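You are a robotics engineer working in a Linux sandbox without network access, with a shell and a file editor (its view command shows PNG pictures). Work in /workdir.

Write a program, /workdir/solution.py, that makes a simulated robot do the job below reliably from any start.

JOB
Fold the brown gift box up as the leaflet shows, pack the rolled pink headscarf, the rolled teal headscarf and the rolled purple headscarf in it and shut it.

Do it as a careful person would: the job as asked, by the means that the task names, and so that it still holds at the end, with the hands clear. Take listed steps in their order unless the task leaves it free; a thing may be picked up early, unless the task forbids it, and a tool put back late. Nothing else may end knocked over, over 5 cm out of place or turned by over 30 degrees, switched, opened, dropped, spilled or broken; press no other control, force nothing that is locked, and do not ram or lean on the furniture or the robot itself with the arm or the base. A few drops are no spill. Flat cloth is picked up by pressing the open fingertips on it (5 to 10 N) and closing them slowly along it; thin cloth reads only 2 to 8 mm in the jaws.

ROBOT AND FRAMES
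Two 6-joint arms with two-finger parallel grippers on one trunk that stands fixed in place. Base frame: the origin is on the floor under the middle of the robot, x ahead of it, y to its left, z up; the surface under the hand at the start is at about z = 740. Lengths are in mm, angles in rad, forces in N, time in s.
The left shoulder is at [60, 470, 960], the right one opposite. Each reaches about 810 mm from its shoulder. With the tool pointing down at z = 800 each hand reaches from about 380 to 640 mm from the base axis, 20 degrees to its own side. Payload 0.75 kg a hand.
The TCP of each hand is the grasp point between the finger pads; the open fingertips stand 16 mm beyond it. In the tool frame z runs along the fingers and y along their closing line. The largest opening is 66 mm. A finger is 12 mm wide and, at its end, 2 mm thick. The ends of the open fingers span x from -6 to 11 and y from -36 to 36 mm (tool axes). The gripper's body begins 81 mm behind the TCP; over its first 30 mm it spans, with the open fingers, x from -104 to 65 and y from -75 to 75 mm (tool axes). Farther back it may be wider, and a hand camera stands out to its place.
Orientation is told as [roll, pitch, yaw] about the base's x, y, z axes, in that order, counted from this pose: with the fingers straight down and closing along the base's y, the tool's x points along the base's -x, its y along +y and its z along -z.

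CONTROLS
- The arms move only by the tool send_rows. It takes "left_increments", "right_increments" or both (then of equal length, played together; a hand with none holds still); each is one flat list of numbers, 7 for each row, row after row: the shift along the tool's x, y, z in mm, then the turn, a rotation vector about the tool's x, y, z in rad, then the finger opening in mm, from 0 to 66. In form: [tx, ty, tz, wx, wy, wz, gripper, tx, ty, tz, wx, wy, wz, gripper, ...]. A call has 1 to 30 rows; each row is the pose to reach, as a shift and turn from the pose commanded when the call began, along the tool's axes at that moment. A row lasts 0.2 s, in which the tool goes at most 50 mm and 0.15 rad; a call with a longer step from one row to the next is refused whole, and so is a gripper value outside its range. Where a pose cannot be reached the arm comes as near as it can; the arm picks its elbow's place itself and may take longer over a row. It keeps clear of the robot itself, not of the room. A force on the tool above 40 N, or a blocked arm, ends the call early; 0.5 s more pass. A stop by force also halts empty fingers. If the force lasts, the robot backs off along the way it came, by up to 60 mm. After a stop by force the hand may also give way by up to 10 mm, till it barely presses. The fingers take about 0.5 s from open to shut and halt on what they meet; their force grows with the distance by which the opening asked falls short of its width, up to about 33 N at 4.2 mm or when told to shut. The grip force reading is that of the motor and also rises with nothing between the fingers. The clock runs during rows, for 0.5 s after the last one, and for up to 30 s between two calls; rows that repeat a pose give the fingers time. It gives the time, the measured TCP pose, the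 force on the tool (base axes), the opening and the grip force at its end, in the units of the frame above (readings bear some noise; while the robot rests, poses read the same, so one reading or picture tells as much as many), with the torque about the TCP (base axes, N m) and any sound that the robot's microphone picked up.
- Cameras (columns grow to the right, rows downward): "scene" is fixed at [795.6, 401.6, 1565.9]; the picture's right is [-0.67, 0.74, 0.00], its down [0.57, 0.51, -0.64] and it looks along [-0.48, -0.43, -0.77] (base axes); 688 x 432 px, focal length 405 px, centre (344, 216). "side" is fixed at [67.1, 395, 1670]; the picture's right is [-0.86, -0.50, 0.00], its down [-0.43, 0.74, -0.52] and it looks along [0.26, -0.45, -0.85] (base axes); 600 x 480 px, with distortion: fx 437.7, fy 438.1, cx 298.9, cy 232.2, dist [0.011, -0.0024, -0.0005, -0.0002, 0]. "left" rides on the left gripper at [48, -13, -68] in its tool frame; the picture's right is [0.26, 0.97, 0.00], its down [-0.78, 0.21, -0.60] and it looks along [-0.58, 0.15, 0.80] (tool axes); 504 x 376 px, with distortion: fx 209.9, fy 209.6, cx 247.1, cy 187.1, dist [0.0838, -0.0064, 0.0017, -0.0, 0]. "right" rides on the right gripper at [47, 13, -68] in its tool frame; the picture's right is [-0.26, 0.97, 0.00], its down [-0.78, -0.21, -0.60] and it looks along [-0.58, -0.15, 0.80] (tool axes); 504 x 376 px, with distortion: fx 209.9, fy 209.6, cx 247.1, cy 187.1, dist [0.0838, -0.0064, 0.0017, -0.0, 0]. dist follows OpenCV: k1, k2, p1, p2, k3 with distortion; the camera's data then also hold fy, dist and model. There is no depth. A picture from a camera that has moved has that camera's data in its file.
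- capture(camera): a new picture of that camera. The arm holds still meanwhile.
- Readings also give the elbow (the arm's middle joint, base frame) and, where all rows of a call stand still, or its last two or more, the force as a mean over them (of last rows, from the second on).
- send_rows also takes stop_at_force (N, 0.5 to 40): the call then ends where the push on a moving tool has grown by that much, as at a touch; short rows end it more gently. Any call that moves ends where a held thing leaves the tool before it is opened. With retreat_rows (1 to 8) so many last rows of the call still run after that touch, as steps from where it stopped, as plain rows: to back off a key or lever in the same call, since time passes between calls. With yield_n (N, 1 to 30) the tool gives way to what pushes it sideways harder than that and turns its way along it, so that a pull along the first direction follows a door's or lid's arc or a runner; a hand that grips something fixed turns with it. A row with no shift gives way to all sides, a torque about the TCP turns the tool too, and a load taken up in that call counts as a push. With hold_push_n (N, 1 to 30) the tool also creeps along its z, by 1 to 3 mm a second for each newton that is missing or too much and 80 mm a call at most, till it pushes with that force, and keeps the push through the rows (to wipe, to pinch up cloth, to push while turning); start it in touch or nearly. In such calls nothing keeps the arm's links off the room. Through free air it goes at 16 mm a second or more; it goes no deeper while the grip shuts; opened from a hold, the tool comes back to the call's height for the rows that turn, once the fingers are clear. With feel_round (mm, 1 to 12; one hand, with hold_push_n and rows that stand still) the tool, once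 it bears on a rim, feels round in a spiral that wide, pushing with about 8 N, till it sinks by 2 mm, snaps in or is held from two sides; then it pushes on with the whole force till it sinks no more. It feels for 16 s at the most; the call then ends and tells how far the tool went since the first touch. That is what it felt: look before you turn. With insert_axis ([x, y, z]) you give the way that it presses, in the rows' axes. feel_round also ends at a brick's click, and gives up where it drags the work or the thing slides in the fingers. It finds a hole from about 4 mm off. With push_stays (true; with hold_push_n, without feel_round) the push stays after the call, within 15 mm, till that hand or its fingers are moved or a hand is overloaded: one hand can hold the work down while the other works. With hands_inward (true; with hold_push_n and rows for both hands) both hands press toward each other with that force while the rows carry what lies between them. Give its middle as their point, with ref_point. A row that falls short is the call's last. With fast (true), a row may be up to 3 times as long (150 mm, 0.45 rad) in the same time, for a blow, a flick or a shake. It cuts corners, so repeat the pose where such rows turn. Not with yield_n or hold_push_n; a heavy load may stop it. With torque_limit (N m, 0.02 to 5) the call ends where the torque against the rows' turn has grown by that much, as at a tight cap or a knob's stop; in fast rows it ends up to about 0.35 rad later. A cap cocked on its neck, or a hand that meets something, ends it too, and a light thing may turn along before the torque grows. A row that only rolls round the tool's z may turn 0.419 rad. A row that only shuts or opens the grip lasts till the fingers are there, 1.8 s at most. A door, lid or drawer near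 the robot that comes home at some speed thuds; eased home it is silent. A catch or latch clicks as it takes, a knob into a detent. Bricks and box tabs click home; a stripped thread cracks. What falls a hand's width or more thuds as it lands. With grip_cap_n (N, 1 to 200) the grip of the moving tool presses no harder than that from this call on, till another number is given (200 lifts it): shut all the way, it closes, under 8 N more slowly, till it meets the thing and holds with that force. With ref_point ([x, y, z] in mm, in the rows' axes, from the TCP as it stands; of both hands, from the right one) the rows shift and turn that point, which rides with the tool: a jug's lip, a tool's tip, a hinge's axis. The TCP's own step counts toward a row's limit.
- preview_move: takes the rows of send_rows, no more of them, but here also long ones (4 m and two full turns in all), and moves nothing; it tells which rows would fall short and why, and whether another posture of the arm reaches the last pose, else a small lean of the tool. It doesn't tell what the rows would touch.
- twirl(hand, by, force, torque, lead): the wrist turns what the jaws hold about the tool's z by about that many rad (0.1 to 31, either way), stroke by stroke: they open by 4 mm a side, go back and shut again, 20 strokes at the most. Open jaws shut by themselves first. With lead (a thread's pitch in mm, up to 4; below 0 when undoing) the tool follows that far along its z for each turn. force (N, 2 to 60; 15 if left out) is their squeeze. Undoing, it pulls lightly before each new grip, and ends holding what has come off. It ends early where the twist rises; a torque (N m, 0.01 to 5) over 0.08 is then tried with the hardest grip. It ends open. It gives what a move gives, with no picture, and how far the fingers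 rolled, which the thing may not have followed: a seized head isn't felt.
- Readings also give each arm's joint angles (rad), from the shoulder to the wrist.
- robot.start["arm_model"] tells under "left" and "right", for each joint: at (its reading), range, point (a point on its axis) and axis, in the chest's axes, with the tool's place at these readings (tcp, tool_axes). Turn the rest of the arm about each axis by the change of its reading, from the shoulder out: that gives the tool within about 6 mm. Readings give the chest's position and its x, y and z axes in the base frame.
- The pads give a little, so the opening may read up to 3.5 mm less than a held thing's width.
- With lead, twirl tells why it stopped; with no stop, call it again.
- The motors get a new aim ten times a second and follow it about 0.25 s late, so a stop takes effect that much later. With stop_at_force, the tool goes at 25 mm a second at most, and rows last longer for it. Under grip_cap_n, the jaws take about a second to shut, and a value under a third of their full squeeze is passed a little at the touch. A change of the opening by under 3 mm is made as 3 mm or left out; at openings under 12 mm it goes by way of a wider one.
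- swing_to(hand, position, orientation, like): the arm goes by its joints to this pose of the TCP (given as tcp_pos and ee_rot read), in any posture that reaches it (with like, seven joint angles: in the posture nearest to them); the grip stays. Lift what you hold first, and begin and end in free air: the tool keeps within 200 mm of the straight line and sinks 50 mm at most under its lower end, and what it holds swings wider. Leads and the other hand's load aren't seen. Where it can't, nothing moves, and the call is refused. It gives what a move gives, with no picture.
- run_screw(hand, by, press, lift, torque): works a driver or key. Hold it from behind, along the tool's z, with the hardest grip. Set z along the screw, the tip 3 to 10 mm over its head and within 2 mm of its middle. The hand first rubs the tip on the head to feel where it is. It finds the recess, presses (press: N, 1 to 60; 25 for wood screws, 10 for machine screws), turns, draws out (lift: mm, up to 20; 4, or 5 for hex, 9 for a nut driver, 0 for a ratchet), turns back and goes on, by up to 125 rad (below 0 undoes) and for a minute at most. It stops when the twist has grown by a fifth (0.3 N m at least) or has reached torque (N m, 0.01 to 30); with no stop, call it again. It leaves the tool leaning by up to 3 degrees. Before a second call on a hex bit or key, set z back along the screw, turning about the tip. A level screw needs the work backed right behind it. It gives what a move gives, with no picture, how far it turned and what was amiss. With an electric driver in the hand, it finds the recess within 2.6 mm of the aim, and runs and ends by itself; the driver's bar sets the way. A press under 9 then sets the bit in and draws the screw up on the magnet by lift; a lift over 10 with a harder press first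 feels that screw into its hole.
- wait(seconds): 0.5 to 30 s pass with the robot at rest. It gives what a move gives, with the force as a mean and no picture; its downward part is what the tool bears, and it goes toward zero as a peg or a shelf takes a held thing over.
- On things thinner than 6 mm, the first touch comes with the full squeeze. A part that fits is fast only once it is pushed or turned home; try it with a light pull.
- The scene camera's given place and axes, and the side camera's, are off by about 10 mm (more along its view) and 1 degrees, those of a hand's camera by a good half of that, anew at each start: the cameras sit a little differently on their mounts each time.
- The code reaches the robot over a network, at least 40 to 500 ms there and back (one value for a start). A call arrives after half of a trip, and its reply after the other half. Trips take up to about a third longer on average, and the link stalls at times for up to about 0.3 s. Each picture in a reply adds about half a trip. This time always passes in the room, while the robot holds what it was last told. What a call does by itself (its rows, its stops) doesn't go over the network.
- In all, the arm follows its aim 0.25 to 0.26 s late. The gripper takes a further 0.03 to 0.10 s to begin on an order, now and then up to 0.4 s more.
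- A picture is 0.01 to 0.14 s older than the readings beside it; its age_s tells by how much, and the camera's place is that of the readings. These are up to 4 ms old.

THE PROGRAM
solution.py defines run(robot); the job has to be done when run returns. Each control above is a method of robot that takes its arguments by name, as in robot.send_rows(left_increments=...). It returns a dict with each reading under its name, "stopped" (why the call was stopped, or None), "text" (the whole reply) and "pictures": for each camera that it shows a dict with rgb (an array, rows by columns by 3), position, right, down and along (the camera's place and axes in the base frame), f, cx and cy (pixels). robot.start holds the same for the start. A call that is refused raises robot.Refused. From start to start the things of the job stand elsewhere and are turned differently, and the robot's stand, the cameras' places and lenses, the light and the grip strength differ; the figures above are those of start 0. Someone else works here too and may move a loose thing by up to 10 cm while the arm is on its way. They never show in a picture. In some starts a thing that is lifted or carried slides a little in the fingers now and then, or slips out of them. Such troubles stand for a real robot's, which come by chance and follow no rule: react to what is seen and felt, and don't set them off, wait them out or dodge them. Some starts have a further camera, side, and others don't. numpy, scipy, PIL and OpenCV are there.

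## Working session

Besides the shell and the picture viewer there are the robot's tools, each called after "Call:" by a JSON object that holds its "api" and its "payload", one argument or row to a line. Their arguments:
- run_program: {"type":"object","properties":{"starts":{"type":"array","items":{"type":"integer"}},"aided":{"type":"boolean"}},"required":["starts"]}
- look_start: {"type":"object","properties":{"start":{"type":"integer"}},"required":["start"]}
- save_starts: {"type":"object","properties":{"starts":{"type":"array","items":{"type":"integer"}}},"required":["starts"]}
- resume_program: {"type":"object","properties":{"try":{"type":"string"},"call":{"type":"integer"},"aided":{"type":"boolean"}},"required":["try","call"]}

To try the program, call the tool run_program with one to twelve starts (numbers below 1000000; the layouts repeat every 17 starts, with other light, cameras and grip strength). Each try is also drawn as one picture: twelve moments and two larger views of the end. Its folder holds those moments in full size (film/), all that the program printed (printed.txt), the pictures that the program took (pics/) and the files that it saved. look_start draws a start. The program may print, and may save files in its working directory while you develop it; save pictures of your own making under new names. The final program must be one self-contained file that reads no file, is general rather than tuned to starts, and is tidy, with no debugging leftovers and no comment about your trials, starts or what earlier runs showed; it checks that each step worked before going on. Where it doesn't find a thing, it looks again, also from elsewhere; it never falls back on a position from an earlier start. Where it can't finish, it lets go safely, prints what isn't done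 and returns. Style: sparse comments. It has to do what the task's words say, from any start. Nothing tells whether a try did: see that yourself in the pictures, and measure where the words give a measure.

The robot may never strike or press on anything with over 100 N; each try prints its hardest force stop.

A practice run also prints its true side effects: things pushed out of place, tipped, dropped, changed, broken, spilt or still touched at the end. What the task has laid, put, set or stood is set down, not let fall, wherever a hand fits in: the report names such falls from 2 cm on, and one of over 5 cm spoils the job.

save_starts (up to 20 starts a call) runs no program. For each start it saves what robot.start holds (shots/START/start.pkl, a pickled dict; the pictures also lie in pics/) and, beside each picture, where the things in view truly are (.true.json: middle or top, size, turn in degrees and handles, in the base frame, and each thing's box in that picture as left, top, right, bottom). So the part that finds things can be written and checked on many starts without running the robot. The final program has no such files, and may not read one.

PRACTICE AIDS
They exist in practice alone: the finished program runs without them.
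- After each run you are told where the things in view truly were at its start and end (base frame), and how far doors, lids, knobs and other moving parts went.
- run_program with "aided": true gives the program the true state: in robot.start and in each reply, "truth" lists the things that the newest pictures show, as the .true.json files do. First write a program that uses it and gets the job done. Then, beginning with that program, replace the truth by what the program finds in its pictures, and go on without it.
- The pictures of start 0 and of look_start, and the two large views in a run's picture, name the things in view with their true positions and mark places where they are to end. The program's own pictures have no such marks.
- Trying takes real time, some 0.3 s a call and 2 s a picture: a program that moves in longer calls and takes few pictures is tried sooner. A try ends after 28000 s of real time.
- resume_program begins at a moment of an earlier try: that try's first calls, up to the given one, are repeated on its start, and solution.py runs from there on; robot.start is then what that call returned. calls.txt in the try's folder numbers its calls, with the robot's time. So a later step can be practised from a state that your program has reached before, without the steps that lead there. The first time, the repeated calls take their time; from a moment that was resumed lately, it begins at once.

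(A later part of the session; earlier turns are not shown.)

```bash
cd /workdir && ls && wc -l src/*.py dev/*.py
```

```text
__pycache__
build.sh
dev
pics
runs
shots
solution.py
src
start0
tab.py
  137 src/10_kin.py
  107 src/20_rig.py
   94 src/30_view.py
  155 src/40_box.py
  120 src/45_room.py
  216 src/50_moves.py
  259 src/60_fold.py
   30 dev/base0.py
   49 dev/base1.py
   67 dev/cam.py
  126 dev/dbg.py
   23 dev/dry.py
   36 dev/errfit.py
    7 dev/exp.py
   69 dev/fing.py
   21 dev/kin.py
  137 dev/lib.py
   12 dev/mont.py
 1665 total
```

```bash
cd /workdir && cat src/00*.py src/10_kin.py src/20_rig.py src/30_view.py
```

```text
"""Folds a mailer box from its flat blank, packs three rolled scarves in it and shuts it."""
import re
from itertools import product

import cv2
import numpy as np
from scipy.ndimage import map_coordinates
from scipy.optimize import least_squares
from scipy.spatial.transform import Rotation

TABLE = 740.0
UP = np.array([0.0, 0.0, 1.0])
rad = np.radians


class Failed(Exception):
    pass


# ---------------------------------------------------------------- geometry

def vec(*v):
    return np.array(v, float)


def unit(v):
    return v / (np.linalg.norm(v, axis=-1, keepdims=True) + 1e-12)


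def turn(v):
    return cv2.Rodrigues(np.asarray(v, float))[0]


def turn_of(R):
    return Rotation.from_matrix(R).as_rotvec()


def rot_y(a):
    c, s = np.cos(a), np.sin(a)
    return np.array([[c, 0, s], [0, 1, 0], [-s, 0, c]])


def rot_z(a):
    c, s = np.cos(a), np.sin(a)
    return np.array([[c, -s, 0], [s, c, 0], [0, 0, 1]])


def aim(z, x):
    """Tool axes with the fingers along z and the camera side towards x."""
    z = unit(vec(*z))
    x = unit(vec(*x) - z * np.dot(x, z))
    return np.stack([x, np.cross(z, x), z], 1)


def wrap(a, period=2 * np.pi):
    return (a + period / 2) % period - period / 2


# ---------------------------------------------------------------- arms

UPPER, FORE, TOOL, CRANK = 305.94, 300.0, 199.7, 0.1974
Q_LOW = vec(-2.9, -1.7, 0.33, -2.9, 0.25, -2.95)
Q_HIGH = vec(2.9, 1.17, 3.0, 2.9, 2.12, 2.95)
STIFF = vec(70, 190, 190, 60, 110, 20)
BAND = vec(7, 12, 7, 4, 4, 7) / 1000
TIP_X, TIP_Z = 2.6, 16.0


class Hand:
    """One arm. Its joints read off by `offset`, and trail their aim by `sag` and friction."""

    def __init__(self, name, reading):
        self.name = name
        self.side = 1 if name == "left" else -1
        self.shoulder = vec(60, 470 * self.side, 960)
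        self.offset, self.shift, self.lean = np.zeros(6), np.zeros(3), np.eye(3)
        self.eye = vec(47.65, -12.75 * self.side, -68.4)
        self.eye_axes = np.array([[0.2558 * self.side, 0.9667, 0], [-0.7757, 0.2053 * self.side, -0.5967],
                                  [-0.5769, 0.1526 * self.side, 0.8024]]).T
        self.sag, self.band, self.way, self.load = np.zeros(6), BAND.copy(), np.zeros(6), np.zeros(6)
        self.read(reading)
        self.aimed = self.q.copy()
        self.goal = self.q.copy()
        self.grip, self.holding = float(np.clip(self.width, 0, 66)), None

    def read(self, r):
        mirror = vec(-1, 1, 1, -1, 1, -1) if self.side > 0 else 1
        self.q = np.array(r[self.name + "_joint angles"])[[0, 1, 3, 4, 5, 6]] * mirror
        self.width = r[self.name + "_width"]
        self.squeeze = r[self.name + "_grip_force"]
        self.force = np.array(r[self.name + "_force"], float)

    def chain(self, q):
        base = rot_z(q[0])
        fore = base @ rot_y(q[1] + q[2])
        R = fore @ rot_z(q[3]) @ rot_y(q[4]) @ rot_z(q[5])
        elbow = UPPER * (base @ rot_y(q[1] + CRANK))[:, 2]
        return elbow, elbow + FORE * fore[:, 2], R

    def nominal(self, q):
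        _, wrist, R = self.chain(q)
        return self.shoulder + wrist + TOOL * R[:, 2], R

    def pose(self, q=None):
        _, wrist, R = self.chain((self.q if q is None else q) + self.offset)
        return self.shoulder + self.shift + self.lean @ (wrist + TOOL * R[:, 2]), self.lean @ R

    def solve(self, p, R):
        """The joint readings for a true pose, or None if it is out of reach."""
        w = self.lean.T @ (p - TOOL * R[:, 2] - self.shoulder - self.shift)
        d = np.linalg.norm(w)
        if not 100 < d < UPPER + FORE - 0.1:
            return None
        swing, dip = np.arctan2(w[1], w[0]), np.arctan2(np.hypot(w[0], w[1]), w[2])
        upper = dip - np.arccos((UPPER ** 2 + d * d - FORE ** 2) / (2 * UPPER * d))
        fore = dip + np.arccos((FORE ** 2 + d * d - UPPER ** 2) / (2 * FORE * d))
        M = (self.lean @ rot_z(swing) @ rot_y(fore)).T @ R
        q = vec(swing, upper - CRANK, fore - upper + CRANK, np.arctan2(M[1, 2], M[0, 2]),
                np.arccos(np.clip(M[2, 2], -1, 1)), np.arctan2(M[2, 1], -M[2, 0])) - self.offset
        return q if np.all((q > Q_LOW) & (q < Q_HIGH)) else None

    def jacobian(self, q, point=(TIP_X, 0, TIP_Z)):
        at = lambda p, R: p + R @ point
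        here = at(*self.nominal(q))
        return np.stack([(at(*self.nominal(q + e)) - here) * 1e4 for e in np.eye(6) * 1e-4], 1)

    def tip(self):
        p, R = self.pose()
        return p + R @ (TIP_X, 0, TIP_Z)

    def drift(self):
        """How far the box has dragged a hand that holds it down."""
        return np.zeros(3) if self.holding is None else (self.tip() - self.anchor) * (1, 1, 0)

    def eye_pose(self, q=None):
        p, R = self.pose(q)
        return p + R @ self.eye, R @ self.eye_axes


class Rig:
    """Plays joint paths on the robot, leading each joint by its friction."""

    def __init__(self, robot):
        self.robot = robot
        self.left, self.right = self.hands = [Hand(n, robot.start) for n in ("left", "right")]
        self.heard = ""

    def other(self, hand):
        return self.right if hand is self.left else self.left

    def note(self, reply):
        for hand in self.hands:
            hand.read(reply)
        self.heard += " ".join(line for line in reply["text"].split("\n") if "click" in line)
        return reply

    @staticmethod
    def lead(hand, path, push):
        aims, here, way = [], hand.q, hand.way
        forces = np.broadcast_to(0 if push is None else push, (len(path), 3))
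        for i, (q, _) in enumerate(path):
            step = q - here
            moving = (np.abs(step) > 0.0015) & (hand.holding is None)
            way = np.where(moving, np.sign(step), way if i or hand.holding is not None else 0)
            here = np.where(moving, q, here)
            a = q - hand.sag + hand.band * way + hand.load
            if push is not None:
                a = a + hand.jacobian(q).T @ forces[i] / 1000 / STIFF
            aims.append(a)
        hand.way = way
        return aims

    def play(self, paths, push=None, **options):
        """paths: {hand: [(joints, opening), ...]}; push: {hand: force that its tips put on the world}."""
        push = push or {}
        count = max(map(len, paths.values()))
        paths = {h: list(p) + [p[-1]] * (count - len(p)) for h, p in paths.items()}
        before = {h: h.q.copy() for h in paths}
        aims = {h: self.lead(h, p, push.get(h)) for h, p in paths.items()}
        if not self.stream({h: list(zip(aims[h], [grip for _, grip in paths[h]])) for h in paths}, options):
            return False
        for h, path in paths.items():
            h.goal = path[-1][0]
            if h not in push and not h.load.any():
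                moved = (np.abs(h.q - before[h]) > 0.004) & (h.way != 0)
                h.sag += np.where(moved, 0.4, 0) * np.clip(h.q - h.goal, -0.015, 0.015)
        return True

    def stream(self, aims, options, first=44):
        """Sends aims as rows of legal length, and goes on where a call ended because a grip lost touch."""
        rows = {h: [(h.aimed, h.grip)] for h in aims}
        for i, targets in enumerate(zip(*aims.values())):
            parts = 1
            for h, (b, _) in zip(aims, targets):
                (p0, R0), (p1, R1) = h.nominal(rows[h][-1][0]), h.nominal(b)
                size = max(np.linalg.norm(p1 - p0) / (44 if i else first), np.linalg.norm(turn_of(R0.T @ R1)) / 0.135)
                parts = max(parts, int(np.ceil(size)))
            for h, (b, grip) in zip(aims, targets):
                a = rows[h][-1][0]
                rows[h] += [(a + (b - a) * (k + 1) / parts, grip) for k in range(parts)]
        for i in range(1, len(rows[h]), 30):
            args = {}
            for h in rows:
                p0, R0 = h.nominal(h.aimed)
                flat = []
                for a, grip in rows[h][i:i + 30]:
                    p, R = h.nominal(a)
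                    flat += [*(R0.T @ (p - p0)), *turn_of(R0.T @ R), np.clip(grip, 0, 66)]
                args[h.name + "_increments"] = [float(x) for x in flat]
                h.aimed, h.grip = a, grip
            reply = self.note(self.robot.send_rows(**args, **options))
            short = [h for h in rows if reply["stopped"] or h.name + " hand out of reach" in reply["text"]]
            for h in short:
                h.aimed = h.q - h.sag
            if short:
                self.trouble(reply)
                if lost := re.search(r"stopped in row (\d+).*left the tool", reply["text"]):
                    return self.stream({h: rows[h][i + int(lost[1]) - 1:] for h in rows}, options, first=9)
                for h in short:
                    h.goal, h.load = h.q.copy(), np.zeros(6)
                return False
        return True

    def trouble(self, reply):
        pass

    def settle(self, *hands, within=1.2, tries=4):
        for _ in range(tries):
            off = [h for h in hands if self.miss(h) > within]
            if not off:
                return
            for h in off:
                stuck = np.abs(h.q - h.goal) > 0.002
                h.sag += np.where(stuck, 0.5, 0) * np.clip(h.q - h.goal, -0.01, 0.01)
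            self.play({h: [(h.goal, h.grip)] for h in off})

    @staticmethod
    def miss(hand):
        (p, R), (g, G) = hand.pose(), hand.pose(hand.goal)
        return max(np.linalg.norm(p + R @ (0, y, TIP_Z) - g - G @ (0, y, TIP_Z)) for y in (-30, 30))

    def picture(self, hand):
        data = self.robot.capture(camera=hand.name)["pictures"][hand.name]
        return View(data, hand)


# ---------------------------------------------------------------- pictures

def sample(image, uv, order=1):
    return map_coordinates(image, [uv[..., 1], uv[..., 0]], order=order, mode="nearest")


def peak(score, steps):
    """Place and height of the best score along each row, to a fraction of a step."""
    k = score.argmax(1).clip(1, len(steps) - 2)
    a, b, c = (score[np.arange(len(k)), k + d] for d in (-1, 0, 1))
    return steps[k] + (steps[1] - steps[0]) * np.clip(0.5 * (a - c) / np.minimum(a - 2 * b + c, -1e-6), -1, 1), b


class View:
    def __init__(self, data, hand=None):
        self.rgb = np.asarray(data["rgb"])
        self.focal = vec(data["f"], data.get("fy", data["f"]))
        self.centre = vec(data["cx"], data["cy"])
        self.dist = np.array(data.get("dist", np.zeros(5)), float)
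        self.hand = hand
        if hand:
            self.q, self.width = hand.q.copy(), hand.width
            self.p, self.R = hand.eye_pose()
        else:
            self.p = np.array(data["position"], float)
            self.R = np.stack([data[k] for k in ("right", "down", "along")], 1).astype(float)
        f = cv2.GaussianBlur(self.rgb.astype(np.float32), (0, 0), 0.8)
        self.smooth = f
        self.warm, self.light = f[..., 0] - f[..., 2], f.mean(2)
        dark = (f.max(2) < 0.42 * np.percentile(f.max(2), 75)).astype(np.uint8)
        dark = cv2.morphologyEx(dark, cv2.MORPH_OPEN, np.ones((7, 7), np.uint8))
        self.hidden = cv2.dilate(dark, np.ones((9, 9), np.uint8))

    def project(self, points, p=None, R=None):
        c = (points - (self.p if p is None else p)) @ (self.R if R is None else R)
        xy = c[..., :2] / np.maximum(c[..., 2:], 1e-3)
        x, y = xy[..., 0], xy[..., 1]
        k1, k2, p1, p2, k3 = self.dist
        r = np.minimum(x * x + y * y, 4)
        s = 1 + r * (k1 + r * (k2 + r * k3))
        bent = np.stack([x * s + 2 * p1 * x * y + p2 * (r + 2 * x * x), y * s + p1 * (r + 2 * y * y) + 2 * p2 * x * y], -1)
        return self.centre + self.focal * bent

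    def inside(self, uv, margin=4):
        h, w = self.light.shape
        return (uv[..., 0] > margin) & (uv[..., 0] < w - 1 - margin) & (uv[..., 1] > margin) & (uv[..., 1] < h - 1 - margin)

    def clear(self, uv):
        return self.inside(uv) & (sample(self.hidden, uv, 0) == 0)


def finger_corners(width, sign, length=32):
    return np.array([(x, sign * (width / 2 + 0.22 + 0.082 * d + t), TIP_Z - d) for d in (0, length)
                     for x in (-2.3 - 0.32 * d, 7.6 + 0.237 * d) for t in (0, 2.1 + 0.266 * d)])


def finger_edges(view, eye, axes, reach):
    """Points on the fingers' outline (tool frame), where each is seen, and the edge's normal there."""
    points, ahead, middles = [], [], []
    for sign in (-1, 1):
        corners = finger_corners(view.width, sign)
        uv = view.project(corners, eye, axes)
        hull = cv2.convexHull(uv.astype(np.float32), returnPoints=False).ravel()
        for a, b in zip(hull, np.roll(hull, -1)):
            length = np.linalg.norm(uv[a] - uv[b])
            if min(a, b) < 4 and length > 8:
                for t in np.arange(3, length - 2.9, 2 if length < 30 else 4) / length:
                    points.append(corners[a] + (corners[b] - corners[a]) * t)
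                    ahead.append(points[-1] + (corners[b] - corners[a]) * 0.01)
                    middles.append(uv.mean(0))
    points = np.array(points)
    uv = view.project(points, eye, axes)
    n = unit(view.project(np.array(ahead), eye, axes) - uv)[:, ::-1] * (1, -1)
    n *= np.sign(((uv - middles) * n).sum(1))[:, None]
    steps = np.arange(-reach, reach + 0.1, 0.5)
    line = uv[:, None] + steps[:, None] * n[:, None]
    level = np.log(view.light + 15)
    off, rise = peak(sample(level, line + n[:, None]) - sample(level, line - n[:, None]), steps)
    ok = rise > 0.15
    return points[ok], (uv + off[:, None] * n)[ok], n[ok]


def fit_eye(hand, views):
    """Finds the hand camera's true place on the gripper from the fingers' outline."""
    x = np.zeros(6)
    place = lambda x: (hand.eye + x[:3], turn(x[3:]) @ hand.eye_axes)
    for reach in (26, 16, 8, 4, 3):
        seen = [finger_edges(v, *place(x), reach) for v in views]
        error = lambda x: np.concatenate([((v.project(P, *place(x)) - uv) * n).sum(1) / np.sqrt(len(views))
                                          for v, (P, uv, n) in zip(views, seen)] + [x[:3] / 6, x[3:] / 0.012])
        x = least_squares(error, x, loss="cauchy", f_scale=max(reach / 8, 0.5), x_scale="jac").x
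    hand.eye, hand.eye_axes = place(x)cat: 'src/00*.py': No such file or directory
```

```bash
cd /workdir && cat src/40_box.py src/45_room.py src/50_moves.py
```

```text
# ---------------------------------------------------------------- the box

CARD = 3.0


def mirrored(half):
    return half + [(-x, y) for x, y in half[::-1]]


def box_panels():
    """name: (parent, a point on its crease, its way out from the crease, outline), all in the flat blank."""
    panels = {
        "base": (None, (0, 0), (0, 0), mirrored([(96.5, -71.5), (96.5, 71.5)])),
        "front": ("base", (0, -71.5), (0, -1), mirrored([(98, -119.5), (98, -71.5)])),
        "top": ("front", (0, -119.5), (0, -1), mirrored([(93.7, -126.3), (94, -119.5)])),
        "inner": ("top", (0, -126.3), (0, -1), mirrored([(91, -172), (93.7, -126.3)])),
        "back": ("base", (0, 71.5), (0, 1), mirrored([(96.7, 71.5), (96.7, 119.5)])),
        "lid": ("back", (0, 119.5), (0, 1), mirrored([(93, 119.5), (93, 252.7)])),
        "flap": ("lid", (0, 252.7), (0, 1), mirrored([(87, 252.7), (76, 292.5)])),
    }
    for s, tag in ((1, "+"), (-1, "-")):
        shape = lambda *corners: [(s * x, y) for x, y in corners][::s]
        panels["side" + tag] = ("base", (s * 96.5, 0), (s, 0), shape((96.5, -68), (144.5, -68), (144.5, 68), (96.5, 68)))
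        panels["front ear" + tag] = ("side" + tag, (0, -68), (0, -1),
                                     shape((100, -68), (100, -127.2), (133.3, -127.2), (142.8, -108), (142.8, -68)))
        panels["back ear" + tag] = ("side" + tag, (0, 68), (0, 1),
                                    shape((100, 68), (142.8, 68), (142.8, 104.5), (133, 124), (100, 124)))
        panels["wing" + tag] = ("lid", (s * 92, 0), (s, 0), shape((93, 126.3), (101, 128), (110, 134.3), (120, 147),
                                                                  (132, 169.5), (132, 231), (93, 245.8)))
    return panels


PANELS = box_panels()
RIM = [(0, -172), (35, -172), (37, -175), (69, -175), (71, -172), (91, -172), (94, -119.5), (98, -119.5), None,
       (100, -127.2), (133.3, -127.2), (142.8, -108), (142.8, -68), (144.5, -68), (144.5, 68), (142.8, 68),
       (142.8, 104.5), (133, 124), (100, 124), None, (93, 126.3), (101, 128), (110, 134.3), (120, 147), (132, 169.5),
       (132, 231), (93, 245.8), (93, 252.7), (87, 252.7), (76, 292.5), (0, 292.5), None,
       (35, -67), (35, -62.3), (71, -62.3), (71, -67), (35, -67)]


def rim_points(step=4):
    """Points on the flat blank's upper rim and the way out of the card at each."""
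    points, outs = [], []
    for a, b in zip(RIM, RIM[1:]):
        if a and b and (length := np.hypot(b[0] - a[0], b[1] - a[1])) > 12:
            t = (vec(*b) - a) / length
            for s in np.arange(3, length - 2.9, step):
                for side in (1, -1):
                    points.append((*((a + t * s) * (side, 1)), CARD))
                    outs.append((side * t[1], -t[0], 0))
    return np.array(points), np.array(outs)


RIM_POINTS, RIM_OUTS = rim_points()


class Box:
    def __init__(self, x, y, yaw, angles=None):
        self.x, self.y, self.yaw = x, y, yaw
        self.angles = dict.fromkeys(PANELS, 0.0) | (angles or {})

    def copy(self, **angles):
        return Box(self.x, self.y, self.yaw, self.angles | angles)

    @property
    def R(self):
        return rot_z(self.yaw)

    def at(self, *p):
        return vec(self.x, self.y, TABLE) + np.asarray(p[0] if len(p) == 1 else p, float) @ self.R.T

    def way(self, *d):
        return self.R @ vec(*d)

    def frames(self):
        """For each panel the turn and shift that take it from the flat blank into the room."""
        frames = {"base": (self.R, self.at(0, 0, 0))}
        for name, (parent, crease, out, _) in PANELS.items():
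            if parent:
                R, t = frames[parent]
                fold = turn(vec(out[1], -out[0], 0) * rad(self.angles[name]))
                pivot = vec(*crease, CARD / 2)
                frames[name] = R @ fold, t + R @ (pivot - fold @ pivot)
        return frames

    def points(self, names=PANELS):
        frames = self.frames()
        return np.vstack([PANEL_POINTS[n] @ frames[n][0].T + frames[n][1] for n in names])


def panel_points(outline, step=10):
    corners = np.array(outline, np.float32)
    axes = [np.linspace(a, b, int((b - a) / step) + 2) for a, b in zip(corners.min(0), corners.max(0))]
    grid = [(x, y) for x in axes[0] for y in axes[1] if cv2.pointPolygonTest(corners, (x, y), True) > -0.1]
    return np.array([(x, y, CARD / 2) for x, y in grid + outline])


PANEL_POINTS = {name: panel_points(panel[3]) for name, panel in PANELS.items()}


def fit_flat(view, box, reaches=(24, 16, 10, 6, 4, 3, 3)):
    """The camera's true pose, fitted to the flat blank's rim: place, axes, information and points used."""
    P, out = box.at(RIM_POINTS), RIM_OUTS @ box.R.T
    along = np.cross(out, UP)
    p, R = view.p, view.R
    for reach in reaches:
        uv = view.project(P, p, R)
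        n = unit(view.project(P + along / 2, p, R) - uv)[:, ::-1] * (1, -1)
        n *= np.sign(((view.project(P + out / 2, p, R) - uv) * n).sum(1))[:, None]
        steps = np.arange(-reach, reach + 0.1, 0.5)
        line = uv[:, None] + steps[:, None] * n[:, None]
        drop = sample(view.warm, line - 1.5 * n[:, None]) - sample(view.warm, line + 1.5 * n[:, None])
        off, height = peak(drop * view.clear(line), steps)
        ok = (height > 12) & view.clear(uv) & ((P - p) @ R[:, 2] > 20)
        J = np.stack([((view.project(P, p + e[:3], turn(e[3:]) @ R) - uv) * n).sum(1) / e.sum()
                      for e in np.diag([0.1] * 3 + [1e-4] * 3)], 1)
        weight = ok * 1.0
        for _ in range(8):
            info = (J.T * weight) @ J
            x = np.linalg.solve(info + np.diag([1e-3] * 3 + [100] * 3) * reach, (J.T * weight) @ off)
            weight = ok / (1 + ((off - J @ x) / max(reach / 8, 0.5)) ** 2)
        p, R = p + x[:3], turn(x[3:]) @ R
    return p, R, info, int((weight > 0.5).sum())


def calibrate(hands, views, box):
    """Finds both arms' reading errors and the blank's place from hand pictures of the flat blank."""
    fits = []
    for view in views:
        view.p, view.R = view.hand.eye_pose(view.q)
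        p, R, info, count = fit_flat(view, box)
        if count > 50:
            spread = np.linalg.inv(info + np.diag([1e-4] * 3 + [1] * 3)) * 0.3 + np.diag([0.6 ** 2] * 3 + [0.0015 ** 2] * 3)
            fits.append((view, p, R, np.linalg.cholesky(np.linalg.inv(spread)).T))
    prior = vec(*[.012, .008, .008, .05, .035, .03, 9, 9, 1.5, .003, .003, .008, .008, .008] * 2, 50, 50, .3)
    eyes = [(h.eye, h.eye_axes) for h in hands]
    tip, middle = vec(TIP_X, 0, TIP_Z), box.at(0, 0, 0)

    def errors(x):
        for h, (eye, axes), v in zip(hands, eyes, (x[:14], x[14:28])):
            h.offset, h.shift, h.lean = v[:6].copy(), v[6:9].copy(), turn([v[9], v[10], 0])
            h.eye, h.eye_axes = tip + turn(v[11:]) @ (eye - tip), turn(v[11:]) @ axes
        B = rot_z(x[30])
        out = []
        for view, p, R, weight in fits:
            q, Q = view.hand.eye_pose(view.q)
            out.append(weight @ np.r_[B.T @ (q - middle - (x[28], x[29], 0)) + middle - p, turn_of(B.T @ Q @ R.T)])
        return np.concatenate(out + [x / prior])

    x = least_squares(errors, np.zeros(31), loss="soft_l1", f_scale=1.5, x_scale=prior).x
    misfit = np.sqrt((errors(x)[:-31].reshape(-1, 6) ** 2).mean(1))
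    good = [f[0] for f, m in zip(fits, misfit) if m < 2.5]
    return Box(box.x + x[28], box.y + x[29], box.yaw + x[30]), good, misfit


# ---------------------------------------------------------------- clearance

def solid_gap(points, low, high):
    """Signed distance from each point to the nearest of some upright blocks."""
    d = np.maximum(low - points[:, None], points[:, None] - high)
    return (np.linalg.norm(np.maximum(d, 0), axis=2) + np.minimum(d.max(2), 0)).min(1)


def skin(low, high, step=22):
    """Points on a block's edges."""
    axes = [np.linspace(a, b, int((b - a) / step) + 2) for a, b in zip(low, high)]
    grid = np.stack(np.meshgrid(*axes), -1).reshape(-1, 3)
    return grid[((grid == low) | (grid == high)).sum(1) >= 2]


BODY = np.array([[(-104, -75, -135), (65, 75, -81)], [(25, -35, -90), (68, 35, -58)], [(-45, -45, -240), (45, 45, -135)]], float)
BODY_SKIN = np.vstack([skin(*block) for block in BODY])
PLATE = np.array([[(-300, -600, 780), (170, 600, 840)], [(-20, 390, 840), (140, 550, 1000)],
                  [(-20, -550, 840), (140, -390, 1000)]], float)


def finger_gap(points, width):
    """Signed distance from points in the tool frame to the tapering fingers."""
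    x, y, d = points[:, 0], np.abs(points[:, 1]) - width / 2, TIP_Z - points[:, 2]
    along = np.clip(d, 0, 97)
    wide = np.minimum(along, 70)
    out = np.stack([0.95 * np.maximum(-2.3 - 0.32 * wide - x, x - 7.6 - 0.237 * wide), np.maximum(-d, d - 97),
                    np.maximum(0.22 + 0.082 * along - y, 0.95 * (y - np.minimum(2.3 + 0.348 * along, 75 - width / 2)))], 1)
    return np.linalg.norm(np.maximum(out, 0), axis=1) + np.minimum(out.max(1), 0)


class Shape:
    """One arm in one posture."""

    def __init__(self, hand, q, width):
        self.p, self.R = hand.pose(q)
        self.width = width
        elbow, wrist, _ = hand.chain(q)
        self.forearm = hand.shoulder + wrist + np.linspace(0, 1, 7)[:, None] * (elbow - wrist)
        self.body = self.p + BODY_SKIN @ self.R.T
        self.fingers = self.p + np.vstack([finger_corners(width, s, d) for s in (-1, 1) for d in (30, 65)]) @ self.R.T

    def gap(self, points):
        points = points[np.linalg.norm(points - self.p + 80 * self.R[:, 2], axis=1) < 230]
        if not len(points):
            return 99.0
        points = (points - self.p) @ self.R
        return min(solid_gap(points, BODY[:, 0], BODY[:, 1]).min(), finger_gap(points, self.width).min())

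    def gap_to_arm(self, other):
        between = np.linalg.norm(self.forearm[:, None] - other.forearm, axis=2).min() - 90
        return min(self.gap(np.vstack([other.body, other.fingers])), other.gap(np.vstack([self.body, self.fingers])),
                   self.gap(other.forearm) - 45, other.gap(self.forearm) - 45, between)


class Leaflet:
    """The leaning card on its stand: the middle of its foot, and the way it leans back."""
    WIDTH, DEPTH, HEIGHT, LEAN = 420.0, 193.0, 265.0, rad(35)

    def __init__(self, x, y, yaw):
        self.foot, self.R = vec(x, y, TABLE), rot_z(yaw)

    def gap(self, points):
        x, y, z = ((points - self.foot) @ self.R).T
        d = np.stack([np.maximum(z * np.sin(self.LEAN) - x * np.cos(self.LEAN), x - self.DEPTH - 20),
                      np.abs(y) - self.WIDTH / 2, z - self.HEIGHT], 1)
        return np.linalg.norm(np.maximum(d, 0), axis=1) + np.minimum(d.max(1), 0)


def room_gap(shape, leaflet):
    """How far an arm is from the table, the robot's own stand and the leaflet."""
    points = np.vstack([shape.body, shape.fingers])
    gaps = [shape.body[:, 2].min() - TABLE, solid_gap(points, PLATE[:, 0], PLATE[:, 1]).min(),
            solid_gap(shape.forearm[:4], PLATE[:, 0], PLATE[:, 1]).min() - 40]
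    if leaflet:
        gaps += [leaflet.gap(points).min(), leaflet.gap(shape.forearm).min() - 45]
    return min(gaps)


def ease(hand, q):
    """How far a posture is from the ends of the arm's range, about in millimetres."""
    return min(100 * (q - Q_LOW).min(), 100 * (Q_HIGH - q).min())


def touch_pose(point, R, finger=0, width=0.0):
    """The tool pose that puts a fingertip's lowest corner (finger 0: the point between both) on a point."""
    x = TIP_X - 4.95 * np.clip(R[2, 0] * 10, -1, 1)
    return point - R @ vec(x, finger * (width / 2 + 0.22), TIP_Z), R


def between(a, b, step):
    """Poses from a to b on the straight line, without a."""
    (p0, R0), (p1, R1) = a, b
    r = turn_of(R0.T @ R1)
    n = int(np.ceil(max(np.linalg.norm(p1 - p0) / step, np.linalg.norm(r) * 300 / step, 1)))
    return [(p0 + (p1 - p0) * t, R0 @ turn(r * t)) for t in np.arange(1, n + 1) / n]


def joint_line(a, b, step=0.09):
    n = int(np.ceil(max(np.abs((b - a) * (1.3, 1.3, 1.3, 0.8, 0.8, 0.7)).max() / step, 1)))
    return [a + (b - a) * t for t in np.arange(1, n + 1) / n]


def raised(pose, by):
    return pose[0] + by * UP, pose[1]


SHUT_EDGES = np.vstack([finger_corners(0, s, d)[4:] for s in (-1, 1) for d in range(0, 70, 2)])


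def backed(pose, box, name):
    """Backs shut fingers off a panel's outer face until they just touch it; also tells how far."""
    (p, R), (F, t) = pose, box.frames()[name]
    points = (p + SHUT_EDGES @ R.T - t) @ F
    corners = np.array(PANELS[name][3])
    over = np.all((points[:, :2] > corners.min(0)) & (points[:, :2] < corners.max(0)), axis=1)
    depth = points[over, 2].max(initial=0)
    return (p - depth * F[:, 2], R), depth


# ---------------------------------------------------------------- moving about

def worth(room):
    return min(room, 9 + 0.25 * room)


class Move:
    def __init__(self, hand, poses, width, cost, how=None):
        self.hand, self.poses, self.width, self.cost, self.how = hand, poses, width, cost, how
        self.shapes, self.room = [], 0.0


class Mover(Rig):
    """Moves the hands round what is on the table."""

    def __init__(self, robot):
        super().__init__(robot)
        self.box, self.leaflet, self.scarves = None, None, {}

    def things(self):
        clouds = [s.points() for s in self.scarves.values() if s] + ([self.box.points()] if self.box else [])
        return np.vstack(clouds + [np.zeros((1, 3))])

    def shape(self, hand):
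        return Shape(hand, hand.goal, hand.grip)

    def joints(self, hand, poses):
        path = [hand.solve(*pose) for pose in poses]
        if any(q is None for q in path) or any(np.abs(a - b).max() > 1.2 for a, b in zip(path, path[1:])):
            return None
        return path

    def follow(self, hand, poses, grip=None, push=None, **options):
        """While this hand pushes, a hand that holds the box down leans the other way."""
        path, other = self.joints(hand, poses), self.other(hand)
        if path is None:
            raise Failed(f"the {hand.name} hand can't reach")
        paths = {hand: list(zip(path, np.broadcast_to(hand.grip if grip is None else grip, len(path))))}
        pushes = {} if push is None else {hand: np.array(push)}
        if pushes and other.holding is not None:
            paths[other], pushes[other] = [(other.goal, other.grip)], other.holding - pushes[hand] * (0.7, 0.7, 0)
        return self.play(paths, pushes, **options)

    def slide(self, hand, pose, grip=None, step=25, **options):
        return self.follow(hand, between(hand.pose(hand.goal), pose, step), grip, **options)

    def route(self, hand, q, width, carried=None):
        """The clearest of some ways to a posture: straight there, or up, across and down."""
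        things, other = self.things(), self.shape(self.other(hand))
        ends = hand.pose(hand.goal), hand.pose(q)

        def gap(q):
            s = Shape(hand, q, width)
            return min(room_gap(s, self.leaflet), s.gap(things), s.gap_to_arm(other), s.fingers[:, 2].min() - TABLE)

        def way_up(pose, q, height, back):
            top = pose[0] - back * pose[1][:, 2] * (1, 1, 0) + UP * max(height - pose[0][2], 0), pose[1]
            path = [q]
            for step in between(pose, top, 25):
                if (nxt := hand.solve(*step)) is None or np.abs(nxt - path[-1]).max() > 0.5:
                    break
                path.append(nxt)
            return path

        best = None
        first, last = gap(hand.goal), gap(q)
        for height, back, home in [(0, 0, False)] + [(TABLE + h, b, home) for home in (False, True)
                                                     for h in (70, 120, 190, 270) for b in (0, h)]:
            up, down = way_up(ends[0], hand.goal, height, back), way_up(ends[1], q, height, back)
            stops = [up[-1]] + [self.home(hand)] * home + [down[-1]]
            path = up[1:] + [x for a, b in zip(stops, stops[1:]) for x in joint_line(a, b)] + down[-2::-1]
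            places = np.array([hand.pose(x)[0] for x in path])
            need = np.minimum(20, np.minimum(first + 0.1 * np.linalg.norm(places - ends[0][0], axis=1),
                                             last + 0.1 * np.linalg.norm(places - ends[1][0], axis=1)) - 2)
            spare = min(gap(x) - n for x, n in zip(path, need))
            if best is None or spare > best[0]:
                best = spare, path
            if spare >= 0:
                break
        return best

    def go(self, hand, q, grip=None):
        grip = hand.grip if grip is None else grip
        spare, path = self.route(hand, q, max(grip, hand.grip))
        other = self.other(hand)
        if spare < 0 and other.holding is None and np.abs(other.goal - self.home(other)).max() > 0.1:
            self.play({other: [(x, other.grip) for x in self.route(other, self.home(other), other.grip)[1]]})
            spare, path = self.route(hand, q, max(grip, hand.grip))
        if spare < -15:
            raise Failed(f"no free way for the {hand.name} hand")
        return self.play({hand: [(x, grip) for x in path]})

    def home(self, hand):
        return hand.solve(vec(290, 370 * hand.side, 990), aim(-UP, (-1, 0, 0)))

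    def park(self, *hands):
        for hand in hands:
            self.go(hand, self.home(hand))

    def rate(self, options, avoid):
        """The moves that the arms can make, best first; each gets its room and its cost."""
        rated = []
        for move in options:
            path = self.joints(move.hand, move.poses)
            if path is not None:
                move.shapes = [Shape(move.hand, q, w) for q, w in zip(path, np.broadcast_to(move.width, len(path)))]
                move.room = min([min(room_gap(s, self.leaflet), s.gap(avoid) + 12) for s in move.shapes]
                                + [ease(move.hand, q) + 8 for q in path] + [22])
                if move.room > -3:
                    rated.append(move)
        return sorted(rated, key=lambda m: m.cost - worth(m.room))

    @staticmethod
    def pair(works, holds):
        """The best move of one hand together with a hold by the other."""
        best = -99, None, None
        hope = lambda pair: worth(min(m.room for m in pair)) - sum(m.cost for m in pair)
        pairs = sorted((p for p in product(works, holds) if p[0].hand is not p[1].hand), key=hope, reverse=True)
        for work, hold in pairs[:6000]:
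            room, cost = min(work.room, hold.room), work.cost + hold.cost
            if worth(room) - cost <= best[0]:
                break
            for shape in work.shapes[::-1]:
                if room > -3 and worth(room) - cost > best[0]:
                    room = min(room, shape.gap_to_arm(hold.shapes[-1]) - 3)
            if room > -3 and worth(room) - cost > best[0]:
                best = worth(room) - cost, work, hold
        if not best[1]:
            raise Failed("no room for both hands")
        return best

    def holds(self, spots, avoid, hands=None, later=(), width=36):
        """Ways to press both tips on flat card, now and as the box lies later."""
        options, box = [], self.box
        for hand, (cost, spot), lean, way, flip in product(hands or self.hands, spots, (20, 35, 48), (-60, -30, 0, 30), (1, -1)):
            back = rot_z(hand.side * rad(90 - way))[:, 0]
            R = aim(-UP * np.cos(rad(lean)) - back * np.sin(rad(lean)), back * flip)
            poses = [touch_pose(b.at(*spot, CARD), rot_z(b.yaw - box.yaw) @ R) for b in (box, *later)]
            options.append(Move(hand, [raised(poses[0], 25)] + poses, width, cost + lean / 12 + abs(way) / 40, (spot, R)))
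        return self.rate(options, avoid)

    def hold(self, move, force):
        hand = move.hand
        self.go(hand, hand.solve(*move.poses[0]), move.width)
        self.slide(hand, raised(move.poses[1], 1), step=8)
        hand.holding = self.press(hand, -UP * force)
        hand.anchor = hand.tip()
        return hand.holding

    def drag(self, target, avoid):
        """Slides the box over the table under both hands."""
        box = self.box
        shift, swing = vec(target.x - box.x, target.y - box.y), target.yaw - box.yaw
        along = lambda t: Box(box.x + shift[0] * t, box.y + shift[1] * t, box.yaw + swing * t, box.angles)
        later = along(0.5), target
        right = self.holds([(abs(x) / 20, (x, y)) for x in (-35, 0, 35) for y in (-25, 10)], avoid, [self.right], later)
        left = self.holds([(abs(x) / 20, (x, y)) for x in (-35, 0, 35) for y in (160, 195)], avoid, [self.left], later)
        _, *moves = self.pair(right, left)
        push = {m.hand: self.hold(m, 9) for m in moves}
        steps = [along(t) for t in np.linspace(0, 1, int(max(np.linalg.norm(shift), 250 * abs(swing)) / 7) + 3)]
        paths = {}
        for m in moves:
            spot, R = m.how
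            poses = [touch_pose(b.at(*spot, CARD), rot_z(b.yaw - box.yaw) @ R) for b in steps]
            paths[m.hand] = [(q, m.width) for q in self.joints(m.hand, poses)]
        for i in range(0, len(steps) + 12, 6):
            self.play({h: path[i:i + 6] or path[-1:] for h, path in paths.items()}, push)
            for h in paths:
                lag = h.pose(h.goal)[0] - h.pose()[0]
                push[h] = push[h] + vec(*np.clip(0.25 * lag[:2], -2, 2), 0.5 * (h.force[2] - 9))
        for m in moves:
            self.unload(m.hand)
        for m in moves:
            self.lift(m.hand)
        self.box = target

    def drive(self, hand, poses, grip=None, chunk=1, limit=30):
        """Follows poses on the box against a spring: what the arm trails by is added to its aim as it goes."""
        other, grips = self.other(hand), np.broadcast_to(hand.grip if grip is None else grip, len(poses))
        for end in [*range(chunk, len(poses), chunk), len(poses)]:
            part = slice((end - 1) // chunk * chunk, end)
            for _ in range(3 if chunk == 1 or end == len(poses) else 1):
                path = self.joints(hand, [(p + other.drift(), R) for p, R in poses[part]])
                if path is None:
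                    return False
                paths, push = {hand: list(zip(path, grips[part]))}, {}
                if other.holding is not None:
                    paths[other], push[other] = [(other.goal, other.grip)], other.holding + hand.force * (0.6, 0.6, 0)
                if not self.play(paths, push) or np.linalg.norm(hand.force) > limit:
                    return False
                miss, part = self.miss(hand), slice(end - 1, end)
                hand.load = hand.load + 0.7 * (hand.goal - hand.q) * np.clip(miss - 1.5, 0, 12) / (miss + 1e-6)
                if miss < 4:
                    break
        return True

    def unload(self, hand):
        hand.goal, hand.load, hand.holding = hand.q.copy(), np.zeros(6), None

    def press(self, hand, force):
        """Leans the tips on what they touch; returns the push that the joints are told."""
        push = force * 0.8
        for _ in range(3):
            self.play({hand: [(hand.goal, hand.grip)] * 2}, {hand: push})
            lack = force + hand.force
            if np.linalg.norm(lack) < 0.2 * np.linalg.norm(force) + 1:
                break
            push = push + 0.7 * lack
        return push

    def lift(self, hand, by=25, grip=None):
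        self.unload(hand)
        self.play({hand: [(hand.goal, hand.grip)]}, {hand: np.zeros(3)})
        self.slide(hand, raised(hand.pose(), by), grip, step=10)
```

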